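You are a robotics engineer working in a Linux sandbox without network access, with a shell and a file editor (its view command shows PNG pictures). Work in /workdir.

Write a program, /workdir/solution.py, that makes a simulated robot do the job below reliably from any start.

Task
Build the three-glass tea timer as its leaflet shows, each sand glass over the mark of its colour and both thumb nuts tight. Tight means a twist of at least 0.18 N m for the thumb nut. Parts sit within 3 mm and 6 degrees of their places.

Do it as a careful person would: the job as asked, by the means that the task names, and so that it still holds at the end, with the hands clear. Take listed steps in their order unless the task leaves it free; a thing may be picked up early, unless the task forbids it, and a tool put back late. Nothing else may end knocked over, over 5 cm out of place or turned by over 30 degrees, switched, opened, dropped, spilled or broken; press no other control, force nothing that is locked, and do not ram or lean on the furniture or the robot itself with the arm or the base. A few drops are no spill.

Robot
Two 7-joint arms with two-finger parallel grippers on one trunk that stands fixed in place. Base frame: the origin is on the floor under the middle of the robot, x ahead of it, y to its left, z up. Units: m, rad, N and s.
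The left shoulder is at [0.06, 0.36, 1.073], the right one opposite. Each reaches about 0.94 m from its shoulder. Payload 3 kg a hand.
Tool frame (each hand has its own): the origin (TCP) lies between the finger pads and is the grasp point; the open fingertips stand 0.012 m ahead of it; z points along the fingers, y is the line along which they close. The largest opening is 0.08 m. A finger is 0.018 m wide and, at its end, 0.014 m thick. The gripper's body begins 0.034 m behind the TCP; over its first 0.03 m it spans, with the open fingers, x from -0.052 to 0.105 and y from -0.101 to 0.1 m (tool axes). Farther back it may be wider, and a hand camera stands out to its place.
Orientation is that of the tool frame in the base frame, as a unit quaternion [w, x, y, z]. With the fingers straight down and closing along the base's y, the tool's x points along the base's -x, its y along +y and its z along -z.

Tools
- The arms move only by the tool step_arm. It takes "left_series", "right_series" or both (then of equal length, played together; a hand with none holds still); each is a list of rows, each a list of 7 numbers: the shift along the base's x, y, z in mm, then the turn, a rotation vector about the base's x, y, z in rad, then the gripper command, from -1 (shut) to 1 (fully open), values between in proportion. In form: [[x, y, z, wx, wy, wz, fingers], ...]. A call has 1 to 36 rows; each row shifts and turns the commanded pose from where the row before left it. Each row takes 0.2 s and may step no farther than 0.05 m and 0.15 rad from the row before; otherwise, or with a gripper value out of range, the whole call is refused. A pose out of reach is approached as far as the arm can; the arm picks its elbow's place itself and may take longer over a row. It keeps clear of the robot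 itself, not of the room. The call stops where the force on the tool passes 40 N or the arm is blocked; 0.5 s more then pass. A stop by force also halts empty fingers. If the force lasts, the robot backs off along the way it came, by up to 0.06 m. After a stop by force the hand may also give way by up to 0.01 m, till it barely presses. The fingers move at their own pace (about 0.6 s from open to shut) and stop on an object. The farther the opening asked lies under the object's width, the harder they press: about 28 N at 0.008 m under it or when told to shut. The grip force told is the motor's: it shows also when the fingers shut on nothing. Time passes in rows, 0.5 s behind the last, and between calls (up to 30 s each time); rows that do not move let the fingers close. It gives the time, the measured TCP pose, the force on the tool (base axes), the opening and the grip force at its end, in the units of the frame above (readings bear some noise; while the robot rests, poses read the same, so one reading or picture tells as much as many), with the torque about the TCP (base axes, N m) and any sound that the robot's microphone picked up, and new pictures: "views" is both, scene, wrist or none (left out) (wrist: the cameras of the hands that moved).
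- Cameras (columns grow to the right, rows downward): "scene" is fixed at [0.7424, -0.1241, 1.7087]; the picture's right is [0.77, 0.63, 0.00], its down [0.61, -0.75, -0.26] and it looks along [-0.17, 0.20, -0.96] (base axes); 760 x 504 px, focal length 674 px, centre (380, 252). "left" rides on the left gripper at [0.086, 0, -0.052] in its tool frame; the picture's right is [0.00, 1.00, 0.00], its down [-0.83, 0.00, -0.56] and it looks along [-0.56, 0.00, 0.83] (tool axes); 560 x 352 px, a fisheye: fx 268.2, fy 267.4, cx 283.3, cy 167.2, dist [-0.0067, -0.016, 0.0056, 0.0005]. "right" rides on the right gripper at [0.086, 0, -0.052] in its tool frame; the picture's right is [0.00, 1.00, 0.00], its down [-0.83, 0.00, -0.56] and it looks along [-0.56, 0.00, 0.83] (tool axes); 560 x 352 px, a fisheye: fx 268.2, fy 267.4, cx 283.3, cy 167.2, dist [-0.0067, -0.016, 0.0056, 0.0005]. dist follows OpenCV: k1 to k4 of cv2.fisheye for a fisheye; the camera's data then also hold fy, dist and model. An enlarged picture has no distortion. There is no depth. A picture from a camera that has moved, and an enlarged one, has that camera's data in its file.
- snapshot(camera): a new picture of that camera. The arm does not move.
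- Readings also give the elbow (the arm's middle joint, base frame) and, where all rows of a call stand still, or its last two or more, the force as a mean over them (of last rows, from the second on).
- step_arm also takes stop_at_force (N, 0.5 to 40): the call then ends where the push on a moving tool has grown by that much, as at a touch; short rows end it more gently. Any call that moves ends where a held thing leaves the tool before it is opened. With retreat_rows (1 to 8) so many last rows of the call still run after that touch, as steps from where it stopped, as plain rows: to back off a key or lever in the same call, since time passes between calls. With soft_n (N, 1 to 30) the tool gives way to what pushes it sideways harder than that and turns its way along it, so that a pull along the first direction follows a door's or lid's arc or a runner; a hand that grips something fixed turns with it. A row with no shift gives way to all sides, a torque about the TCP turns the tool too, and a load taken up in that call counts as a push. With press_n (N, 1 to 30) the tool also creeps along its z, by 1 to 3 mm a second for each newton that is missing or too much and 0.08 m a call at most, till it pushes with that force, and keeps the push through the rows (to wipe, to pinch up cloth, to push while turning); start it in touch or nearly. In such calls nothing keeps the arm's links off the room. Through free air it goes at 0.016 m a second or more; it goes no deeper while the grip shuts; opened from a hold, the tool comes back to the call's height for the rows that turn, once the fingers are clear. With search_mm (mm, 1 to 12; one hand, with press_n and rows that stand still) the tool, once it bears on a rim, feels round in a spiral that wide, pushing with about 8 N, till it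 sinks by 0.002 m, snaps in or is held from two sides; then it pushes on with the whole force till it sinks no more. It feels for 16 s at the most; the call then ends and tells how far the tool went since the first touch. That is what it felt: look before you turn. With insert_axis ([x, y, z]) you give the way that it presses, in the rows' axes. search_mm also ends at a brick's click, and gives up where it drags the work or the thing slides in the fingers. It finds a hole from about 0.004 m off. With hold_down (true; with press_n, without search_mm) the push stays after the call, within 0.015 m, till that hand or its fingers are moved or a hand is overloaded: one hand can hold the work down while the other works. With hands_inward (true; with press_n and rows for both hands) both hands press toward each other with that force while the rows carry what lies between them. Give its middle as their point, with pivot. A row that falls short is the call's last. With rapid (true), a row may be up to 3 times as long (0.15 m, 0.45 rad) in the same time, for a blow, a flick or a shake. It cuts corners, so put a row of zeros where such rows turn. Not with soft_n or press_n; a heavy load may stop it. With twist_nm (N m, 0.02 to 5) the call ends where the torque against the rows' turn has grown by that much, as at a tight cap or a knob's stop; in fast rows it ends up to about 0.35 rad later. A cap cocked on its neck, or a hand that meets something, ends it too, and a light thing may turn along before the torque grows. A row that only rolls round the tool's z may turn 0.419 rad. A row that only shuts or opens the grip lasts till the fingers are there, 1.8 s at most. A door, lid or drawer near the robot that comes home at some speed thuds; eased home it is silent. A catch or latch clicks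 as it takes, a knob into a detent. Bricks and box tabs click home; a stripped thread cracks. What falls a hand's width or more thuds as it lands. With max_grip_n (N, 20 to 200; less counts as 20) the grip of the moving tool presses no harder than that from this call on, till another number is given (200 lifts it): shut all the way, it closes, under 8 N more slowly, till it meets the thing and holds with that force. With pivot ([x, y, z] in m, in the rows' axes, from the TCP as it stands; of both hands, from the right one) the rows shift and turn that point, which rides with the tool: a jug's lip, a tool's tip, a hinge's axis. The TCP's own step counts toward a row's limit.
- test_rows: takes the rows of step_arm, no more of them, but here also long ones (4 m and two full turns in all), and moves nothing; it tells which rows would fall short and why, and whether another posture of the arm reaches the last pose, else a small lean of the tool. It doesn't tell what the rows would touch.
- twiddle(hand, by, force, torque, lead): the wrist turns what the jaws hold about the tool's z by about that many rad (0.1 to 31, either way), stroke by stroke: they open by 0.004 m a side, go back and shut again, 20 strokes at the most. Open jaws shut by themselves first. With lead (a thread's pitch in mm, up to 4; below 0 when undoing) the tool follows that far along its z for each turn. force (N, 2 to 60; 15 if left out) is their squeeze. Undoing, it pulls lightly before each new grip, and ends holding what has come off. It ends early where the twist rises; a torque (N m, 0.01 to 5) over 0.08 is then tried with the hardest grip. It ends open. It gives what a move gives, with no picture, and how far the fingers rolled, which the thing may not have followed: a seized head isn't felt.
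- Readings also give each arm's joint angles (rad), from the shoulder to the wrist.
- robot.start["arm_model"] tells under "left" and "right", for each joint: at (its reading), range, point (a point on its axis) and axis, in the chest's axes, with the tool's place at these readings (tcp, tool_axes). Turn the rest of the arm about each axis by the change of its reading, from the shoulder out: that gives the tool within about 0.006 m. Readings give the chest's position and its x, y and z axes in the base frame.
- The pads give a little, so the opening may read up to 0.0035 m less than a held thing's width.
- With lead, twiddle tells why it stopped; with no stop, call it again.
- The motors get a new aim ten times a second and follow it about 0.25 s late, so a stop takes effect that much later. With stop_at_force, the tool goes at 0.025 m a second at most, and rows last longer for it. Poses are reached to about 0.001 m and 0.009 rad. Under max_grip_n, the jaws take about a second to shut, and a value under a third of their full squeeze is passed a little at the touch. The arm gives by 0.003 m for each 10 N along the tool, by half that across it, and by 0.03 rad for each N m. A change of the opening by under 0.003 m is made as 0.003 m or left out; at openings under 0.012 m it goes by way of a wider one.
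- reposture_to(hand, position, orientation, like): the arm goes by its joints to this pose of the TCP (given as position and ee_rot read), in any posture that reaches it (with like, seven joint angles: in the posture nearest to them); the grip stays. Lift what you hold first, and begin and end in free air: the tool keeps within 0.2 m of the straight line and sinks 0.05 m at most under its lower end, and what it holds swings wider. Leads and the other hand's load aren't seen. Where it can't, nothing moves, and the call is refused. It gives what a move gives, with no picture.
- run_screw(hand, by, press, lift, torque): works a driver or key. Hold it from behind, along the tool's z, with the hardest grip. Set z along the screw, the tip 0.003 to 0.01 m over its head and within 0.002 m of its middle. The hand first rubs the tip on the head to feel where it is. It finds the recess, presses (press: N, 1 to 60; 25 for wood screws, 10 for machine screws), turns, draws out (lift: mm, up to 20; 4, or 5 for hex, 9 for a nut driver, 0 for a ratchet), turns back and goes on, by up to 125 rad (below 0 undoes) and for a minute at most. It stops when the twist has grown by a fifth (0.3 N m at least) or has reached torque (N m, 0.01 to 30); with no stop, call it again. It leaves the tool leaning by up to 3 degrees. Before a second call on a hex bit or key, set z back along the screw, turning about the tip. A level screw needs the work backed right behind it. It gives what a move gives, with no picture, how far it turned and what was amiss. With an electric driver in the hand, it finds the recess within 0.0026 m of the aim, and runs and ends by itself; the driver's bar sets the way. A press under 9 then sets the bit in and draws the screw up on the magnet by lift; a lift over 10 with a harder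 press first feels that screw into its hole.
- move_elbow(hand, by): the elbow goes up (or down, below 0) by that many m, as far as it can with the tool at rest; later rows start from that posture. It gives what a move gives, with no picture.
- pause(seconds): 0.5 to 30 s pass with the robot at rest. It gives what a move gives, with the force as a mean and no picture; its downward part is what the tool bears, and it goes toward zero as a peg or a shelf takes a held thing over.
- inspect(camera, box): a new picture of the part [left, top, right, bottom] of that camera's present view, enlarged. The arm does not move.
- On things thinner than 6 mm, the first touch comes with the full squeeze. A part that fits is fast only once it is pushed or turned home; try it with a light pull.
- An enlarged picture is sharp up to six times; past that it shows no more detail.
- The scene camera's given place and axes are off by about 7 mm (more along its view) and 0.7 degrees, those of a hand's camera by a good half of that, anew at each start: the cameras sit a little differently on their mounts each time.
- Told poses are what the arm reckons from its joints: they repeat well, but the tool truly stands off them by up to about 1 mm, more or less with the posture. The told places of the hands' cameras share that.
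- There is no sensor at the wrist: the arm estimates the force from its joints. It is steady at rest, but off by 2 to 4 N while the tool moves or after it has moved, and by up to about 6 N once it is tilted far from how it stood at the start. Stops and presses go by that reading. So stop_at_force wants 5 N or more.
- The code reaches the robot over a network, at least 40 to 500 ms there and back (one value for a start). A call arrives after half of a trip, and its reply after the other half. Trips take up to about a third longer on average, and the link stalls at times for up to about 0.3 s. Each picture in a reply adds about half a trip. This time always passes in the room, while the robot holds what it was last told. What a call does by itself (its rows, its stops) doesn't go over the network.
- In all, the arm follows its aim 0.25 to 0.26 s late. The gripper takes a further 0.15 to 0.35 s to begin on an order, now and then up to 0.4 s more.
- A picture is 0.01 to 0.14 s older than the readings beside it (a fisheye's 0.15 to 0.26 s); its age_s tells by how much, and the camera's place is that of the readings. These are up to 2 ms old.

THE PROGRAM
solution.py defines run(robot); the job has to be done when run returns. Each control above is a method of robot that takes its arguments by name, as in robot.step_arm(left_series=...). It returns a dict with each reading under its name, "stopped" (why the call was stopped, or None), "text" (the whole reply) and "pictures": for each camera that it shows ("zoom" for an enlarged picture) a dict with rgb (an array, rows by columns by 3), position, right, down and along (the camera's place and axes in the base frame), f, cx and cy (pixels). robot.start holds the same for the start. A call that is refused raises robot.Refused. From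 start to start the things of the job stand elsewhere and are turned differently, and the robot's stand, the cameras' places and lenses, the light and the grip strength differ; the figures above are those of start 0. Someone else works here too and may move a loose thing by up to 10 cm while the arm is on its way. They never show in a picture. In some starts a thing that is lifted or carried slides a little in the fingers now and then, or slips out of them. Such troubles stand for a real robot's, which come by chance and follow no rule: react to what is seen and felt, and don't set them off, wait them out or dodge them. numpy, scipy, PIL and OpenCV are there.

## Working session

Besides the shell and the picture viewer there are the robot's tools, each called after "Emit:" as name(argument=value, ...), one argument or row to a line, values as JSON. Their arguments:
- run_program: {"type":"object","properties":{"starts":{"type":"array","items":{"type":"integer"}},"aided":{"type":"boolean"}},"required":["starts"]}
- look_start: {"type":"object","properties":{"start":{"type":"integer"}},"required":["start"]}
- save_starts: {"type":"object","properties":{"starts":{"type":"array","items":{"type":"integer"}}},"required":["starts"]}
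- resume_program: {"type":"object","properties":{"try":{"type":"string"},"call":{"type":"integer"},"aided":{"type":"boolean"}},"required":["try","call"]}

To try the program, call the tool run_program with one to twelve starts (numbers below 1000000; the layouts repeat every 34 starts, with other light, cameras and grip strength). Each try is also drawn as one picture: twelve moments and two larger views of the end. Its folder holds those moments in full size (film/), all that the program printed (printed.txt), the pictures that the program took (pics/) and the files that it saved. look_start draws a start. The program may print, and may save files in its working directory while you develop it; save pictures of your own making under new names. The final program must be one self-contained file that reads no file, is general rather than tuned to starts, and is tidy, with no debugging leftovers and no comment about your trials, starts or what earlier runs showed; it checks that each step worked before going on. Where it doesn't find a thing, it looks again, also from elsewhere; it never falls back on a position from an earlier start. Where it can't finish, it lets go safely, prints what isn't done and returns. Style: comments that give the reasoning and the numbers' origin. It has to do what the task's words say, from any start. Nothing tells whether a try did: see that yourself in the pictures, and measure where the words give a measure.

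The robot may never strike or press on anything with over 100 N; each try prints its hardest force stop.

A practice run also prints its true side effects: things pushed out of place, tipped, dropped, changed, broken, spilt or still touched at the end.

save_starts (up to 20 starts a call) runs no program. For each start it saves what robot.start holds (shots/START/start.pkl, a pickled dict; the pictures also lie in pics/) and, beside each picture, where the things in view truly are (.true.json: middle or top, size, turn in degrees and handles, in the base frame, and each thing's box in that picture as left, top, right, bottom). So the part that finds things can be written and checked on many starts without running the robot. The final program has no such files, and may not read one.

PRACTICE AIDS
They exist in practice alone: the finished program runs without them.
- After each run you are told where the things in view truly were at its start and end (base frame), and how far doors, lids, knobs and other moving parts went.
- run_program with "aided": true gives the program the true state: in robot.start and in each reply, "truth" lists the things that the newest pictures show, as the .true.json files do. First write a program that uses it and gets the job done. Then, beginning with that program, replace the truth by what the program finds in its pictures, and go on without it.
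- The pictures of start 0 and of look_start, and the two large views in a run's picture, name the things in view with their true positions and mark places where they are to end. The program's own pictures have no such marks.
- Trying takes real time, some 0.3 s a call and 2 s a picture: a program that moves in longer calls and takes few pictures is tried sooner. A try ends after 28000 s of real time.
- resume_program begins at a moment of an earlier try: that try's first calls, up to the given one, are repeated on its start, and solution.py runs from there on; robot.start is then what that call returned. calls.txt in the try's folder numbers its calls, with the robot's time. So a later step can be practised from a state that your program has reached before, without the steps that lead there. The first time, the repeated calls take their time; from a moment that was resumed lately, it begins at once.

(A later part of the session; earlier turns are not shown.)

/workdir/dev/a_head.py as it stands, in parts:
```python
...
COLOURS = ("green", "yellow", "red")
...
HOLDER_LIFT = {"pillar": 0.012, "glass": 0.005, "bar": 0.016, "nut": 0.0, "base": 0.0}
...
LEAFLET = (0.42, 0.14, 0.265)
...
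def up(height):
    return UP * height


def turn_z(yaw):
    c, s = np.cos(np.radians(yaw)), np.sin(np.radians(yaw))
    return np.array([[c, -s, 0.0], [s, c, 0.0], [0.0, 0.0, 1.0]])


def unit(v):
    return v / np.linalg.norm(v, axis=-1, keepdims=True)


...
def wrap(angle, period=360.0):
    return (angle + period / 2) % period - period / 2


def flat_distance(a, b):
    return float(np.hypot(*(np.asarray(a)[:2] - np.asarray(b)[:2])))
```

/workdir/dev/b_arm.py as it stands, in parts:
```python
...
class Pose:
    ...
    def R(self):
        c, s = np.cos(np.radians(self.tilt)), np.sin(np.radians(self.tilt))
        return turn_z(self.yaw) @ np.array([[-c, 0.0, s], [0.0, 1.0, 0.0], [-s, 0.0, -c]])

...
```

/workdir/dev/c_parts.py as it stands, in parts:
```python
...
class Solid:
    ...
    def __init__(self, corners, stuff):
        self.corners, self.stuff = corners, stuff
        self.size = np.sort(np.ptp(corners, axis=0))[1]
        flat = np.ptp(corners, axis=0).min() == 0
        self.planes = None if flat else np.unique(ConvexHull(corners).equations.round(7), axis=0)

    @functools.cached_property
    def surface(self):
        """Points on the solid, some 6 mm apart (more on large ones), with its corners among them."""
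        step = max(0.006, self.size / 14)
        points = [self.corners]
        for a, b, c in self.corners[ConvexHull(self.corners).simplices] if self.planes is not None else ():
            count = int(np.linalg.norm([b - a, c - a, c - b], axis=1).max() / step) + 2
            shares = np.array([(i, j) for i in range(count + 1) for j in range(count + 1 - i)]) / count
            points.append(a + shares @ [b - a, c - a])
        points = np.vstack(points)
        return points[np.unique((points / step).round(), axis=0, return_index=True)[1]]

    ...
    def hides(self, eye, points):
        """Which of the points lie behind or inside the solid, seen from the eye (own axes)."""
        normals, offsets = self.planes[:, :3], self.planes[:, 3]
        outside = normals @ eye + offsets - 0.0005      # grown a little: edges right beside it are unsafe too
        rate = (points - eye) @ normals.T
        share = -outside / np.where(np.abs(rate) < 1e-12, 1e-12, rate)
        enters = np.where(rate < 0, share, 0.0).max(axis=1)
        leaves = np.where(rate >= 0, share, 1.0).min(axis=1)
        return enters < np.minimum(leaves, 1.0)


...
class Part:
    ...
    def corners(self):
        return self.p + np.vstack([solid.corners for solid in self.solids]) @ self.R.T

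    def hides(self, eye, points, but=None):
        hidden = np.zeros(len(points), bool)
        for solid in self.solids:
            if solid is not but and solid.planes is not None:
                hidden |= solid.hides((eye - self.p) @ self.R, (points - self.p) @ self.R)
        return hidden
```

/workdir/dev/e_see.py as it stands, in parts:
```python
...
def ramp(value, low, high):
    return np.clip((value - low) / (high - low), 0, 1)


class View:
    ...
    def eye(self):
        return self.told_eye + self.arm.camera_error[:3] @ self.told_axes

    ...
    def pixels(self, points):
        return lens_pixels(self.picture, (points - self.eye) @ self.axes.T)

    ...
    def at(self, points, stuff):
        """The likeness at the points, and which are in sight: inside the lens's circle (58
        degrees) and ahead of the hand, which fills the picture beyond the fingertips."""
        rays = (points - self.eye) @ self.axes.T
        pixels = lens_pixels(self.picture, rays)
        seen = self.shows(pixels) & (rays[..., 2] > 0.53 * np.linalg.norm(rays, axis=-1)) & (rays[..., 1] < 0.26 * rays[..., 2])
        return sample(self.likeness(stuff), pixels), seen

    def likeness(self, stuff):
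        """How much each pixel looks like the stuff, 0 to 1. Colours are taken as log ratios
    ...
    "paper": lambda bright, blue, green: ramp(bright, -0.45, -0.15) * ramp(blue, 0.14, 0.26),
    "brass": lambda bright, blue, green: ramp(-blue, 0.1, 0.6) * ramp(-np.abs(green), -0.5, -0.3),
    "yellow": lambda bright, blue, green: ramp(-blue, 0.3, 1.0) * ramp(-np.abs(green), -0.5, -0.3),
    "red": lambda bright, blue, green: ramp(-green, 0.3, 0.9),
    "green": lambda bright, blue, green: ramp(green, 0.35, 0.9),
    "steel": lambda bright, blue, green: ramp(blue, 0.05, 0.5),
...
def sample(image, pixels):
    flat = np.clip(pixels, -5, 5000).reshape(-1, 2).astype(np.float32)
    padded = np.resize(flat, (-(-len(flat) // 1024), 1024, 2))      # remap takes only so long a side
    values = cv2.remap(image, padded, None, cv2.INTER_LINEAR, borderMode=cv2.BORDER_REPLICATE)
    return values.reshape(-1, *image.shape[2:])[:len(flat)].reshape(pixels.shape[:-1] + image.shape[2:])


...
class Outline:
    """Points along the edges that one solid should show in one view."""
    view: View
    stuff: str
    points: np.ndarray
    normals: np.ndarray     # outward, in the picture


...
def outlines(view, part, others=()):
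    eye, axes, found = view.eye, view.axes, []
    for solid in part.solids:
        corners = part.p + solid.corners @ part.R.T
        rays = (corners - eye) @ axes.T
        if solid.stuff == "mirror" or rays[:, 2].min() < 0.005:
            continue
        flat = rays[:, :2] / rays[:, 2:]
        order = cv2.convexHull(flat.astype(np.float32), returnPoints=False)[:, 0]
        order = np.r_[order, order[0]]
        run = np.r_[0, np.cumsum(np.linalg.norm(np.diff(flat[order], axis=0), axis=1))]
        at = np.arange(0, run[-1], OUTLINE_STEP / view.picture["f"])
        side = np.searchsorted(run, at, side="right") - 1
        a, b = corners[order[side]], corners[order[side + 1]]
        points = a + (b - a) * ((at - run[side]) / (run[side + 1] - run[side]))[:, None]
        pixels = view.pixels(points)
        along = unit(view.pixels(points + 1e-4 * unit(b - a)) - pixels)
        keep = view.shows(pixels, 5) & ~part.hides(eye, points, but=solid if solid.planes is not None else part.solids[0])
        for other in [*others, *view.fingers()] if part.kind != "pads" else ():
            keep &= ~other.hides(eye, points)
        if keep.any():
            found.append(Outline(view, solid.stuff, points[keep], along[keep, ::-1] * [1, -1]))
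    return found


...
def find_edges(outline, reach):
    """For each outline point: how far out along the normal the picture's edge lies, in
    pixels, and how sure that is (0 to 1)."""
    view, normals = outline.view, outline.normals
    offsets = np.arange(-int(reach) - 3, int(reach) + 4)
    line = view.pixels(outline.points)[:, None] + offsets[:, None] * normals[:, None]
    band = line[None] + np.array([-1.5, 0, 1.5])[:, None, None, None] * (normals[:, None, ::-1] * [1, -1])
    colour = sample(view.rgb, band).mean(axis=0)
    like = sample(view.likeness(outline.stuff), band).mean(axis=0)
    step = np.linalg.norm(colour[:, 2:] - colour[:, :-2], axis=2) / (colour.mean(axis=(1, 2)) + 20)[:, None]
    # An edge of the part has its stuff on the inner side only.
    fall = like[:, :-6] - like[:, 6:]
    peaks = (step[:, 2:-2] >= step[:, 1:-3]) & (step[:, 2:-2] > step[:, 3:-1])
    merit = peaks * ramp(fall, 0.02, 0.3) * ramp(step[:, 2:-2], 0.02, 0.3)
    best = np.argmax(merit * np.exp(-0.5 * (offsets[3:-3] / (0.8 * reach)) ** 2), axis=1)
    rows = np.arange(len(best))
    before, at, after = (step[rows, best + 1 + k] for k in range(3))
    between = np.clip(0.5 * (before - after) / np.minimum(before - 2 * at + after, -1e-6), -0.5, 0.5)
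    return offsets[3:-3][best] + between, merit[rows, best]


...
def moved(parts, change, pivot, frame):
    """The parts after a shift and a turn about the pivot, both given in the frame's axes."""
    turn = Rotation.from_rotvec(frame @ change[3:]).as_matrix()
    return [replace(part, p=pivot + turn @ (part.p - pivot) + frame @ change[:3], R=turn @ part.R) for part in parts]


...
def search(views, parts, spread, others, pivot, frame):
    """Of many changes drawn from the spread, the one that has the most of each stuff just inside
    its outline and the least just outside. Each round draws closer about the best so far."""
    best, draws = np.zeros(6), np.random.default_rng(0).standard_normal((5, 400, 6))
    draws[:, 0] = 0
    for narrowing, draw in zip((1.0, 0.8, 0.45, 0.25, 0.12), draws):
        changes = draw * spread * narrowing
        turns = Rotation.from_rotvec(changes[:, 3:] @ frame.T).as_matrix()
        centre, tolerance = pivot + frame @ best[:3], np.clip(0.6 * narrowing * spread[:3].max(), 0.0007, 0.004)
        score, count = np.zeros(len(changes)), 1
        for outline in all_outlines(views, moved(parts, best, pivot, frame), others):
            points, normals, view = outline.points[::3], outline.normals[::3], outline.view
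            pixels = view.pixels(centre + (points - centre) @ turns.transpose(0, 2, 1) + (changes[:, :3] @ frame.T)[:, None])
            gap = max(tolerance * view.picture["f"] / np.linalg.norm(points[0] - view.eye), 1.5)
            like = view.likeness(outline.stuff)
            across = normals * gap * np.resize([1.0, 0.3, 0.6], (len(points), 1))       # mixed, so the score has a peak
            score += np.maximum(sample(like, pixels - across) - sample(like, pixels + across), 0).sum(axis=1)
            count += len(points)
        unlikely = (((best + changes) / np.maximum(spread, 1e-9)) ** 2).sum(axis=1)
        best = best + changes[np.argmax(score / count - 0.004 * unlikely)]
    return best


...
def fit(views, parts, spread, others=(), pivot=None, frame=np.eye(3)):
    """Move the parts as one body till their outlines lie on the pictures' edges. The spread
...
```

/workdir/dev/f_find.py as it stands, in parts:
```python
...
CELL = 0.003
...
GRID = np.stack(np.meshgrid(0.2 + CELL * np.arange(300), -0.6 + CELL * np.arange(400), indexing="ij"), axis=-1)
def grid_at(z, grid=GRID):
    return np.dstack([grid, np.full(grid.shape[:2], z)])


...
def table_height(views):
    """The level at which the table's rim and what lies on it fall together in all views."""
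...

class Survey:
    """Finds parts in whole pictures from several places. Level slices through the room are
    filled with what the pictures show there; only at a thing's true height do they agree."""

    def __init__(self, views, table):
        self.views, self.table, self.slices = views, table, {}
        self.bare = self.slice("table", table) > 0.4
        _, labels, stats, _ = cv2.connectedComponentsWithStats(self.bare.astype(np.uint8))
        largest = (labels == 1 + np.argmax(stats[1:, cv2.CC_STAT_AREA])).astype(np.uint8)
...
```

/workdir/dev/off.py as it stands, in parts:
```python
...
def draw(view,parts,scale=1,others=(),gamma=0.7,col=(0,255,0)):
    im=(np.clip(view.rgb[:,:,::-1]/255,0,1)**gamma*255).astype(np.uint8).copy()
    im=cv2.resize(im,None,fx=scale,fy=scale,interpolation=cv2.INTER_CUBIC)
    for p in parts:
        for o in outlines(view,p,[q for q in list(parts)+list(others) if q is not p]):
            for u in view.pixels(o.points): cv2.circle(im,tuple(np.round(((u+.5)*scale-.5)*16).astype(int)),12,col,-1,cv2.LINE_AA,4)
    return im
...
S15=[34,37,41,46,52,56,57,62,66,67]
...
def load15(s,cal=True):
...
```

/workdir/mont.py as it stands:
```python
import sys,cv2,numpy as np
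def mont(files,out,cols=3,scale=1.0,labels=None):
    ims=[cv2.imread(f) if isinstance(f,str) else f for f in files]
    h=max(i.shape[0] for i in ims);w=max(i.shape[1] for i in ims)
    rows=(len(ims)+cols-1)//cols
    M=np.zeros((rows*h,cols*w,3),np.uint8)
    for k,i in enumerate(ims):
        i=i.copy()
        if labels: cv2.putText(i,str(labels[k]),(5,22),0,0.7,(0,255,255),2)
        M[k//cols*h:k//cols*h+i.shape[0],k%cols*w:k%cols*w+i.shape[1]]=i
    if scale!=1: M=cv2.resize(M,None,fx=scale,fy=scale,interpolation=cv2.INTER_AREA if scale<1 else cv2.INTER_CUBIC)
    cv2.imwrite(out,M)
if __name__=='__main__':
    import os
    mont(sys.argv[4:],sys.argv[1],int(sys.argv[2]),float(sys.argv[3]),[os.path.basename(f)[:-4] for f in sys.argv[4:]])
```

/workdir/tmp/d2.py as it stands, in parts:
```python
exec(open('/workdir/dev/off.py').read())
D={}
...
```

View /workdir/tmp/m1.png

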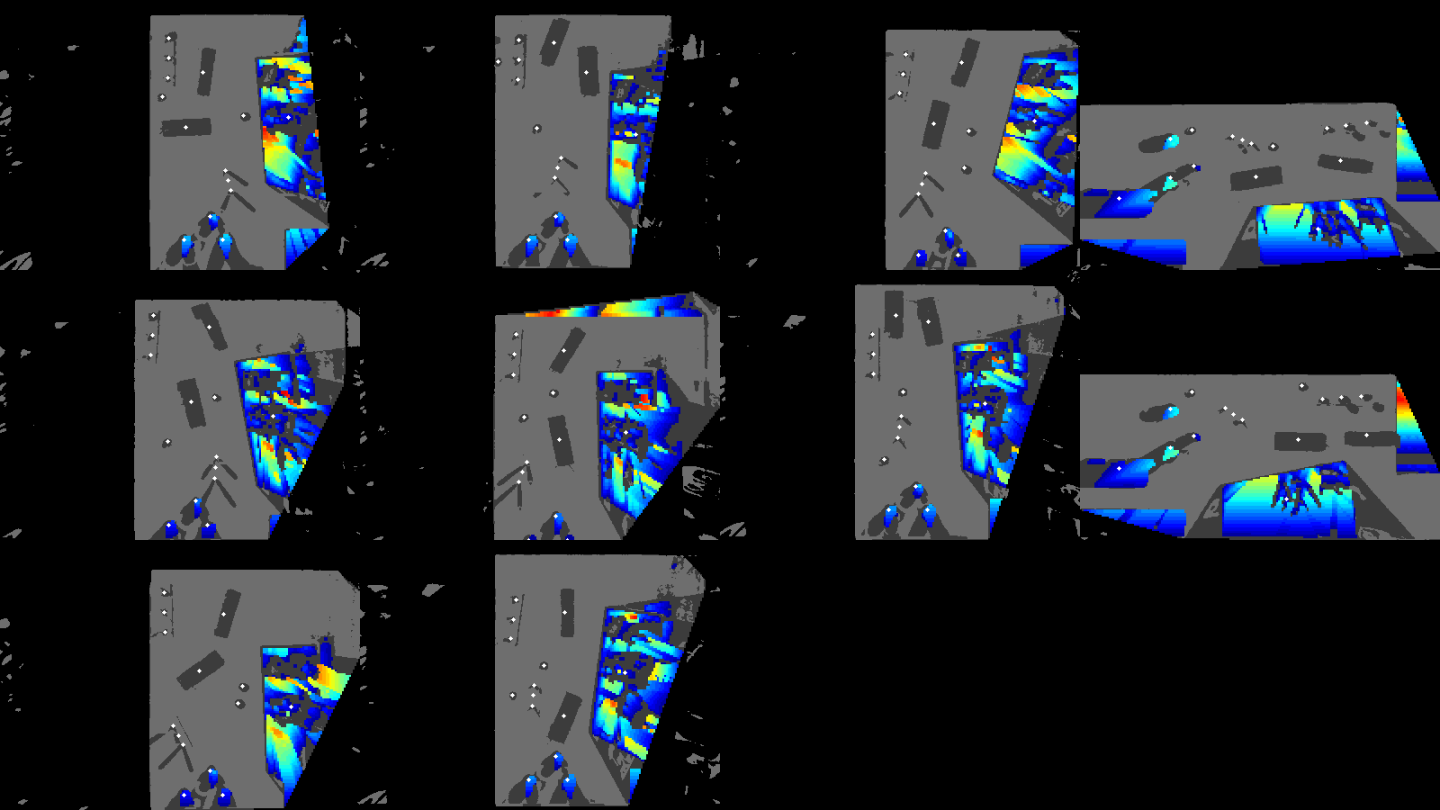

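```bash
cd /workdir && python3 - <<'E'
s=open('/workdir/dev/e_see.py').read()
s=s.replace('ramp(-blue, 0.1, 0.6) * ramp(-np.abs(green), -0.5, -0.3)','ramp(-blue, 0.08, 0.55) * ramp(-np.abs(green), -0.5, -0.3)').replace('ramp(-blue, 0.3, 1.0) * ramp(-np.abs(green), -0.5, -0.3)','ramp(-blue, 0.15, 0.8) * ramp(-np.abs(green + 0.05), -0.3, -0.15)')
s=s.replace('ramp(-green, 0.3, 0.9)','ramp(-green, 0.27, 0.65)').replace('ramp(green, 0.35, 0.9)','ramp(green, 0.25, 0.6)')
s=s.replace('''        centre, tolerance = pivot + frame @ best[:3], np.clip(0.6 * narrowing * spread[:3].max(), 0.0007, 0.004)
''','''        centre, tolerance = pivot + frame @ best[:3], max(0.6 * narrowing * spread[:3].max(), 0.0007)
''').replace('''gap = max(tolerance * view''','''gap = max(min(tolerance, outline.solid.size / 4) * view''')
s=s.replace('''    stuff: str
    points''','''    solid: Solid
    points''').replace('Outline(view, solid.stuff,','Outline(view, solid,').replace('outline.stuff','outline.solid.stuff')
open('/workdir/dev/e_see.py','w').write(s)
s=open('/workdir/dev/f_find.py').read()
i=s.index('class Survey:')
s=s[:i]+'''def disc(radius):
    return cv2.getStructuringElement(cv2.MORPH_ELLIPSE, (2 * int(radius / CELL) + 1,) * 2)


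def cells_around(radius):
    steps = CELL * np.arange(-int(radius / CELL) - 1, int(radius / CELL) + 2)
    return np.stack(np.meshgrid(steps, steps, indexing="ij"), axis=-1)


def mean_over(image, mask):
    return cv2.filter2D(image, -1, (mask / mask.sum()).astype(np.float32))


def placed(parts, x, y, yaw):
    """Parts that are given about the origin, turned and moved to a place on the table."""
    return moved(parts, np.r_[x, y, 0, 0, 0, np.radians(yaw)], np.zeros(3), np.eye(3))


class Survey:
    """Finds things in whole pictures from several places. Level slices through the room are
    filled with what the pictures show there; only at a thing's true height do they agree."""

    def __init__(self, views, table):
        self.views, self.table, self.slices = views, table, {}
        wood = cv2.morphologyEx((self.slice("table", table) > 0.4).astype(np.uint8), cv2.MORPH_OPEN, disc(0.009))
        _, labels, stats, _ = cv2.connectedComponentsWithStats(wood)
        self.bare = labels == 1 + np.argmax(stats[1:, cv2.CC_STAT_AREA])
        # Gaps of up to 16 cm in the bare wood are things on the table, not its rim.
        self.on_table = cv2.morphologyEx(self.bare.astype(np.uint8), cv2.MORPH_CLOSE, disc(0.08)) > 0

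    def slice(self, stuff, z):
        key = stuff, round(z, 3)
        if key not in self.slices:
            like, seen = np.array([view.at(grid_at(z), stuff) for view in self.views]).transpose(1, 0, 2, 3)
            # The mean of roots counts a picture that dissents for more than one that agrees.
            self.slices[key] = np.float32((np.sqrt(like) * seen).sum(axis=0) / np.maximum(seen.sum(axis=0), 1.5)) ** 2
        return self.slices[key]

    def match(self, parts):
        """For each grid cell: how well the parts' slices are filled there, and not round them."""
        around = cells_around(max(np.abs(part.corners()[:, :2]).max() for part in parts) + 0.012)
        if parts[0].kind == "leaflet":      # only its foot is at one height: paper behind it, wood before it
            along, back, _ = np.moveaxis(grid_at(0, around) @ parts[0].R, -1, 0)
            strip = (np.abs(along) < LEAFLET[0] / 2) & (np.abs(back) < 0.025)
            return (mean_over(self.slice("paper", self.table), strip & (back > 0))
                    * mean_over(self.slice("table", self.table), strip & (back < 0)))
        scores = []
        for part in parts:
            for solid in part.solids:
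                if solid.stuff in ("walnut", "brass", *COLOURS) and solid.size > 0.012:
                    heights = part.p[2] + solid.corners @ part.R[2]
                    for z in np.arange(heights.max() - 0.004, heights.min(), -0.03):
                        outside = solid.outside((grid_at(z, around) - part.p) @ part.R)
                        layer = self.slice(solid.stuff, z)
                        scores.append(mean_over(layer, outside < 0.001) - mean_over(layer, np.abs(outside - 0.007) < 0.004))
        return np.mean(scores, axis=0)

    def find(self, model, yaws, known, judges=None, spread=(3, 3, 0, 0, 0, 3)):
        """The place where the model (parts about the origin, at their true heights) fits best,
        apart from the known parts, and the share of its outline that is borne out there."""
        scores = np.array([self.match(placed(model, 0, 0, yaw)) for yaw in yaws])
        best, found = np.where(self.on_table, scores.max(axis=0), -1), []
        for _ in range(12):
            cell = np.unravel_index(np.argmax(best), best.shape)
            best[np.linalg.norm(GRID - GRID[cell], axis=2) < 0.022] = -1
            parts = placed(model, *GRID[cell], yaws[np.argmax(scores[:, cell[0], cell[1]])])
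            if len(found) < 5 and not any(parts[0].runs_into(other) for other in known):
                found.append(fit(judges or self.views, parts, spread, known))
        return max(found, key=lambda result: result[1], default=(None, 0.0))

    def clutter(self, known):
        """The cells where something else stands: two pictures show it, none bare wood."""
        standing = self.on_table.copy()
        for height in (0.008, 0.025):
            points, votes = grid_at(self.table + height), 0
            for view in self.views:
                verdict = np.where(view.likeness("table") > 0.4, -10, 1).astype(np.float32)
                for part in known:
                    for solid in part.solids:
                        hull = cv2.convexHull(view.pixels(part.p + solid.surface @ part.R.T).round().astype(np.int32))
                        cv2.polylines(cv2.fillConvexPoly(verdict, hull, 0), [hull], True, 0, 5)
                votes = votes + sample(verdict, view.pixels(points)) * view.at(points, "table")[1]
            standing &= votes > 1.5
        return cv2.morphologyEx(standing.astype(np.uint8), cv2.MORPH_OPEN, disc(0.006)) > 0
'''
open('/workdir/dev/f_find.py','w').write(s)
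s=open('/workdir/dev/c_parts.py').read()
s=s.replace('''    def hides(self, eye, points, but=None):''','''    def surface(self):
        return self.p + np.vstack([solid.surface for solid in self.solids]) @ self.R.T

    def runs_into(self, other):
        points = (self.surface() - other.p) @ other.R
        gaps = np.min([solid.outside(points) for solid in other.solids if solid.planes is not None], axis=0)
        return np.mean(gaps < 0.001) > 0.1

    def hides(self, eye, points, but=None):''')
open('/workdir/dev/c_parts.py','w').write(s)
E
cat > tmp/d1.py <<'E'
exec(open('/workdir/dev/off.py').read())
import time
ims=[]
for s in S15:
    T,P,arms,V=load15(s,False); vs=V['survey','left']+V['survey','right']
    t=time.time(); z=table_height(vs); o=f'{s}'; got=[]
    def show(kind,col,yaws,z,**k):
        f,q=S.find([Part(kind,up(z+HOLDER_LIFT.get(kind,0)),colour=col)],yaws,got,**k); got.append(f[0])
        if kind=='leaflet':
            L=[t for t in T if t['name']=='leaflet']
            return f" |L {q:.2f} "+(str((((f[0].p-L[0]['centre'])@turn_z(L[0]['yaw']))[:2]*1000).round())+' %.1f'%wrap(f[0].yaw-L[0]['yaw']) if L else '')
        d=min(flat_distance(f[0].p,p.p) for p in P if p.name==f[0].name)
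        return f' |{col[:1] or kind[:3]} {d*1000:.1f}/{q:.2f}'
    S=Survey(vs,z); o+=show('base','',np.arange(0,180,6),z,judges=vs[:3],spread=(6,6,6,0,0,3))
    T,P,arms,V=load15(s); vs=V['survey','left']+V['survey','right']; S=Survey(vs,0.73); got=[p for p in P if p.kind=='base']
    o+=show('leaflet','',np.arange(0,360,5),0.73,spread=(15,15,0,0,0,3))
    o+=show('bar','',np.arange(0,180,6),0.73)
    for c in COLOURS: o+=show('glass',c,(0,),0.73)
    for k in ('pillar','pillar','nut','nut'): o+=show(k,'',(0,),0.73)
    print(o,round(time.time()-t),flush=True)
    im=np.zeros((300,400,3),np.uint8); im[S.on_table]=60; im[S.bare]=110; im[S.clutter(got)]=(0,0,255)
    for p in got:
        for x in p.surface(): cv2.circle(im,(int((x[1]+0.6)/CELL),int((x[0]-0.2)/CELL)),0,(0,255,0),-1)
    for t in T: cv2.circle(im,(int((t['centre'][1]+0.6)/CELL),int((t['centre'][0]-0.2)/CELL)),2,(255,255,255),-1)
    ims.append(im)
    if s==67: ims+=[cv2.resize(draw(v,got),(400,251)) for v in (vs[1],vs[3])]
mont(ims,'tmp/m1.png',4,0.9)
E
python3 tmp/d1.py
```

```text
34 |bas 2.6/0.86 |L 0.51 [ -4. -93.] -0.4 |bar 2.1/0.80 |g 0.9/0.48 |y 1.8/0.62 |r 2.2/0.47 |pil 2.5/0.84 |pil 2.6/0.80 |nut 1.6/0.79 |nut 1.5/0.52 13
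37 |bas 4.5/0.82 |L 0.38 [ -0. -84.] 0.5 |bar 2.7/0.52 |g 2.1/0.47 |y 1.9/0.57 |r 2.0/0.52 |pil 3.4/0.50 |pil 2.5/0.50 |nut 2.5/0.51 |nut 1.3/0.50 12
41 |bas 2.8/0.81 |L 0.48 [  2. -83.] 0.1 |bar 0.5/0.83 |g 0.5/0.65 |y 0.2/0.62 |r 0.7/0.63 |pil 1.1/0.89 |pil 0.4/0.77 |nut 0.6/0.77 |nut 0.9/0.76 14
46 |bas 1.5/0.87 |L 0.60 [667. -10.] -4.1 |bar 0.4/0.79 |g 0.5/0.52 |y 1.2/0.54 |r 0.8/0.60 |pil 0.6/0.88 |pil 0.5/0.84 |nut 1.0/0.80 |nut 0.6/0.73 12
52 |bas 6.3/0.52 |L 0.46 [  0. -93.] 0.5 |bar 1.5/0.62 |g 3.1/0.40 |y 3.1/0.58 |r 3.2/0.49 |pil 0.7/0.74 |pil 0.5/0.58 |nut 2.8/0.69 |nut 0.3/0.59 12
56 |bas 1.8/0.73 |L 0.45 [ -2. -93.] -0.4 |bar 1.3/0.81 |g 3.1/0.47 |y 3.0/0.55 |r 0.6/0.44 |pil 0.8/0.74 |pil 1.0/0.70 |nut 0.3/0.66 |nut 1.2/0.52 12
57 |bas 5.0/0.84 |L 0.40 [  0. -86.] 0.8 |bar 0.9/0.88 |g 1.3/0.59 |y 1.0/0.61 |r 2.0/0.57 |pil 0.8/0.81 |pil 0.2/0.77 |nut 1.0/0.73 |nut 2.1/0.59 13
62 |bas 4.3/0.84 |L 0.60 [556. -76.] -11.1 |bar 0.3/0.74 |g 0.9/0.59 |y 1.0/0.63 |r 1.1/0.66 |pil 0.6/0.89 |pil 0.6/0.84 |nut 1.0/0.86 |nut 0.6/0.64 12
66 |bas 4.4/0.59 |L 0.46 [ -2. -96.] -0.8 |bar 2.5/0.65 |g 2.1/0.43 |y 5.5/0.54 |r 3.5/0.46 |pil 4.1/0.75 |pil 3.1/0.69 |nut 2.4/0.76 |nut 3.0/0.69 12
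67 |bas 3.8/0.82 |L 0.40 [ -1. -86.] -0.3 |bar 0.7/0.77 |g 0.7/0.60 |y 1.2/0.58 |r 0.9/0.61 |pil 1.4/0.86 |pil 1.3/0.84 |nut 1.5/0.73 |nut 1.5/0.60 12
```

View /workdir/tmp/m1.png

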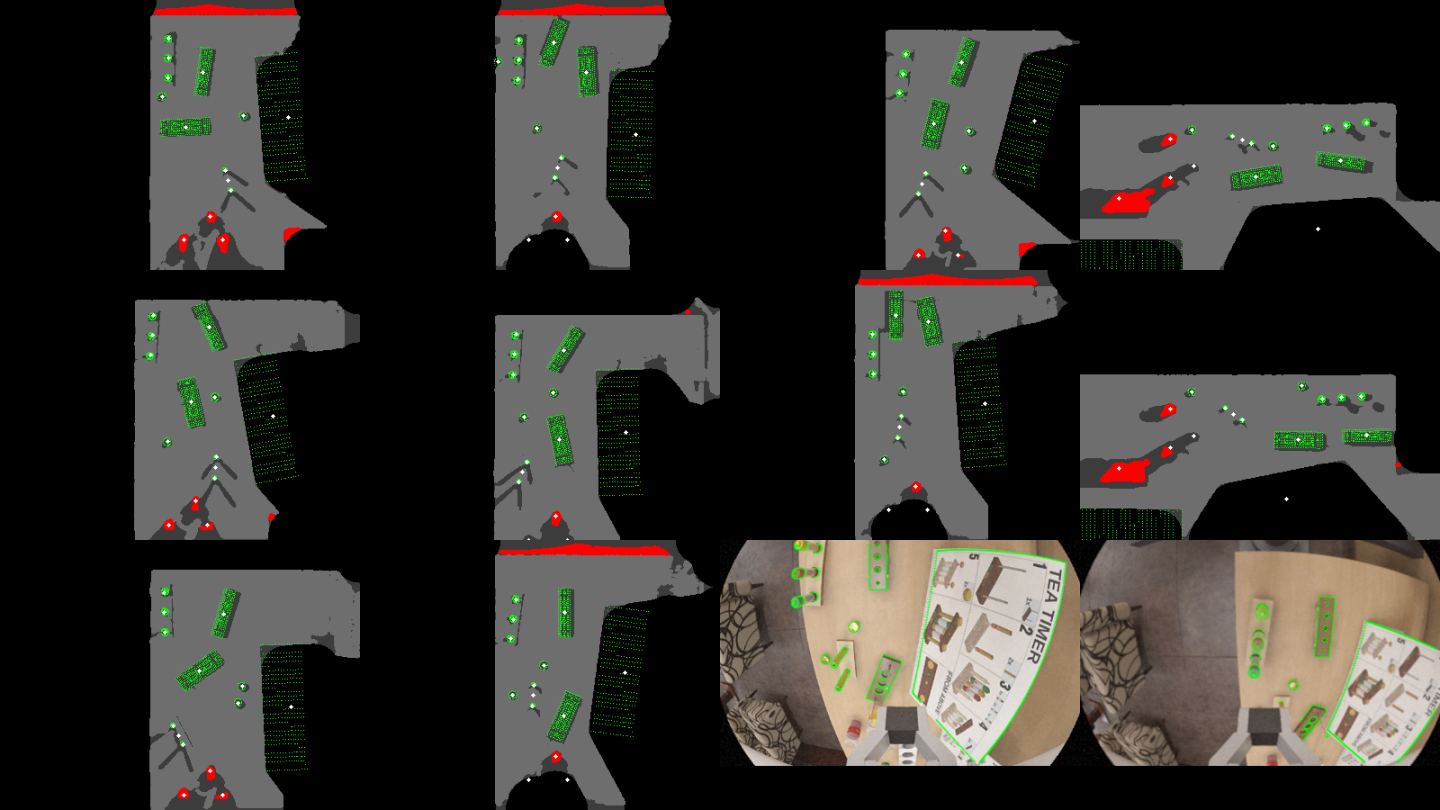

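```bash
cd /workdir && python3 - <<'E'
s=open('/workdir/dev/f_find.py').read()
s=s.replace('''        self.bare = labels == 1 + np.argmax(stats[1:, cv2.CC_STAT_AREA])
        # Gaps of up to 16 cm in the bare wood are things on the table, not its rim.
        self.on_table = cv2.morphologyEx(self.bare.astype(np.uint8), cv2.MORPH_CLOSE, disc(0.08)) > 0
''','''        bare = np.pad(labels == 1 + np.argmax(stats[1:, cv2.CC_STAT_AREA]), 30).astype(np.uint8)
        # Gaps of up to 16 cm in the bare wood are things on the table, not its rim.
        self.on_table = cv2.morphologyEx(bare, cv2.MORPH_CLOSE, disc(0.08))[30:-30, 30:-30]
''')
s=s.replace('''np.where(self.on_table, scores.max(axis=0), -1), []''','''np.where(cv2.dilate(self.on_table, disc(0.04)), scores.max(axis=0), -1), []''')
s=s.replace('''standing = self.on_table.copy()''','''standing = self.on_table > 0''').replace('> 0.4, -10, 1)','> 0.4, -1.5, 1)').replace('''two pictures show it, none bare wood."""''','''far more pictures show it than bare wood."""''').replace('votes > 1.5','votes > 1.2')
open('/workdir/dev/f_find.py','w').write(s)
s=open('/workdir/tmp/d1.py').read()
s=s.replace("    o+=show('leaflet','',np.arange(0,360,5),0.73,spread=(15,15,0,0,0,3))\n","    for k in (0,1): o+=show('leaflet','',np.arange(0,360,5),0.73,spread=(15,15,0,0,0,3))\n    if o.split('|L')[2][:5]<' 0.3': got.pop()\n").replace('im[S.on_table]=60; im[S.bare]=110;','im[S.on_table>0]=80;')
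open('/workdir/tmp/d1.py','w').write(s)
s=open('/workdir/dev/c_parts.py').read()
s=s.replace('''        normals, offsets = self.planes[:, :3], self.planes[:, 3]
        outside = normals @ eye + offsets - 0.0005      # grown a little: edges right beside it are unsafe too
        rate = (points - eye) @ normals.T
''','''        hidden = np.linalg.norm(np.cross(unit(points - eye), self.middle - eye), axis=1) < self.radius + 0.001
        if not hidden.any():
            return hidden
        normals, offsets = self.planes[:, :3], self.planes[:, 3]
        outside = normals @ eye + offsets - 0.0005      # grown a little: edges right beside it are unsafe too
        rate = (points[hidden] - eye) @ normals.T
''').replace('''        return enters < np.minimum(leaves, 1.0)''','''        hidden[hidden] = enters < np.minimum(leaves, 1.0)
        return hidden''')
s=s.replace('''        self.size = np.sort''','''        self.middle = corners.mean(axis=0)
        self.radius = np.linalg.norm(corners - self.middle, axis=1).max()
        self.size = np.sort''')
open('/workdir/dev/c_parts.py','w').write(s)
E
python3 tmp/d1.py | cut -c1-110
```

```text
34 |bas 2.6/0.86 |L 0.50 [ -4. -93.] -0.3 |L 0.82 [ -0. -86.] -0.3 |bar 2.1/0.80 |g 0.9/0.48 |y 1.8/0.62 |r 2.
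37 |bas 4.5/0.82 |L 0.38 [ -0. -84.] 0.5 |L 0.33 [ -2. -84.] -0.4 |bar 2.7/0.52 |g 2.1/0.47 |y 1.9/0.57 |r 2.0
41 |bas 2.8/0.81 |L 0.48 [  2. -83.] 0.1 |L 0.57 [ -2. -83.] 0.1 |bar 0.5/0.83 |g 0.5/0.65 |y 0.2/0.62 |r 0.7/
46 |bas 1.5/0.87 |L 0.59 [667. -10.] -4.1 |L 0.47 [  0. -93.] 0.3 |bar 0.4/0.79 |g 0.5/0.52 |y 1.2/0.54 |r 0.8
52 |bas 6.3/0.52 |L 0.45 [  0. -93.] 0.4 |L 0.54 [ 10. -86.] 0.9 |bar 1.5/0.62 |g 3.1/0.40 |y 3.1/0.58 |r 3.2/
56 |bas 1.8/0.73 |L 0.46 [ -2. -93.] -0.4 |L 0.30 [ 56. -86.] 0.2 |bar 1.3/0.81 |g 3.1/0.47 |y 3.0/0.55 |r 0.6
57 |bas 5.0/0.84 |L 0.40 [  0. -86.] 0.8 |L 0.64 [ -3. -85.] 0.1 |bar 0.9/0.88 |g 1.3/0.59 |y 1.0/0.61 |r 2.0/
62 |bas 4.3/0.84 |L 0.61 [556. -76.] -11.1 |L 0.56 [  0. -94.] 0.3 |bar 0.3/0.74 |g 0.9/0.59 |y 1.0/0.63 |r 1.Traceback (most recent call last):
  File "/workdir/tmp/d1.py", line 16, in <module>
    for k in (0,1): o+=show('leaflet','',np.arange(0,360,5),0.73,spread=(15,15,0,0,0,3))
                       ~~~~^^^^^^^^^^^^^^^^^^^^^^^^^^^^^^^^^^^^^^^^^^^^^^^^^^^^^^^^^^^^^
  File "/workdir/tmp/d1.py", line 8, in show
    f,q=S.find([Part(kind,up(z+HOLDER_LIFT.get(kind,0)),colour=col)],yaws,got,**k); got.append(f[0])
                                                                                               ~^^^
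TypeError: 'NoneType' object is not subscriptable
```

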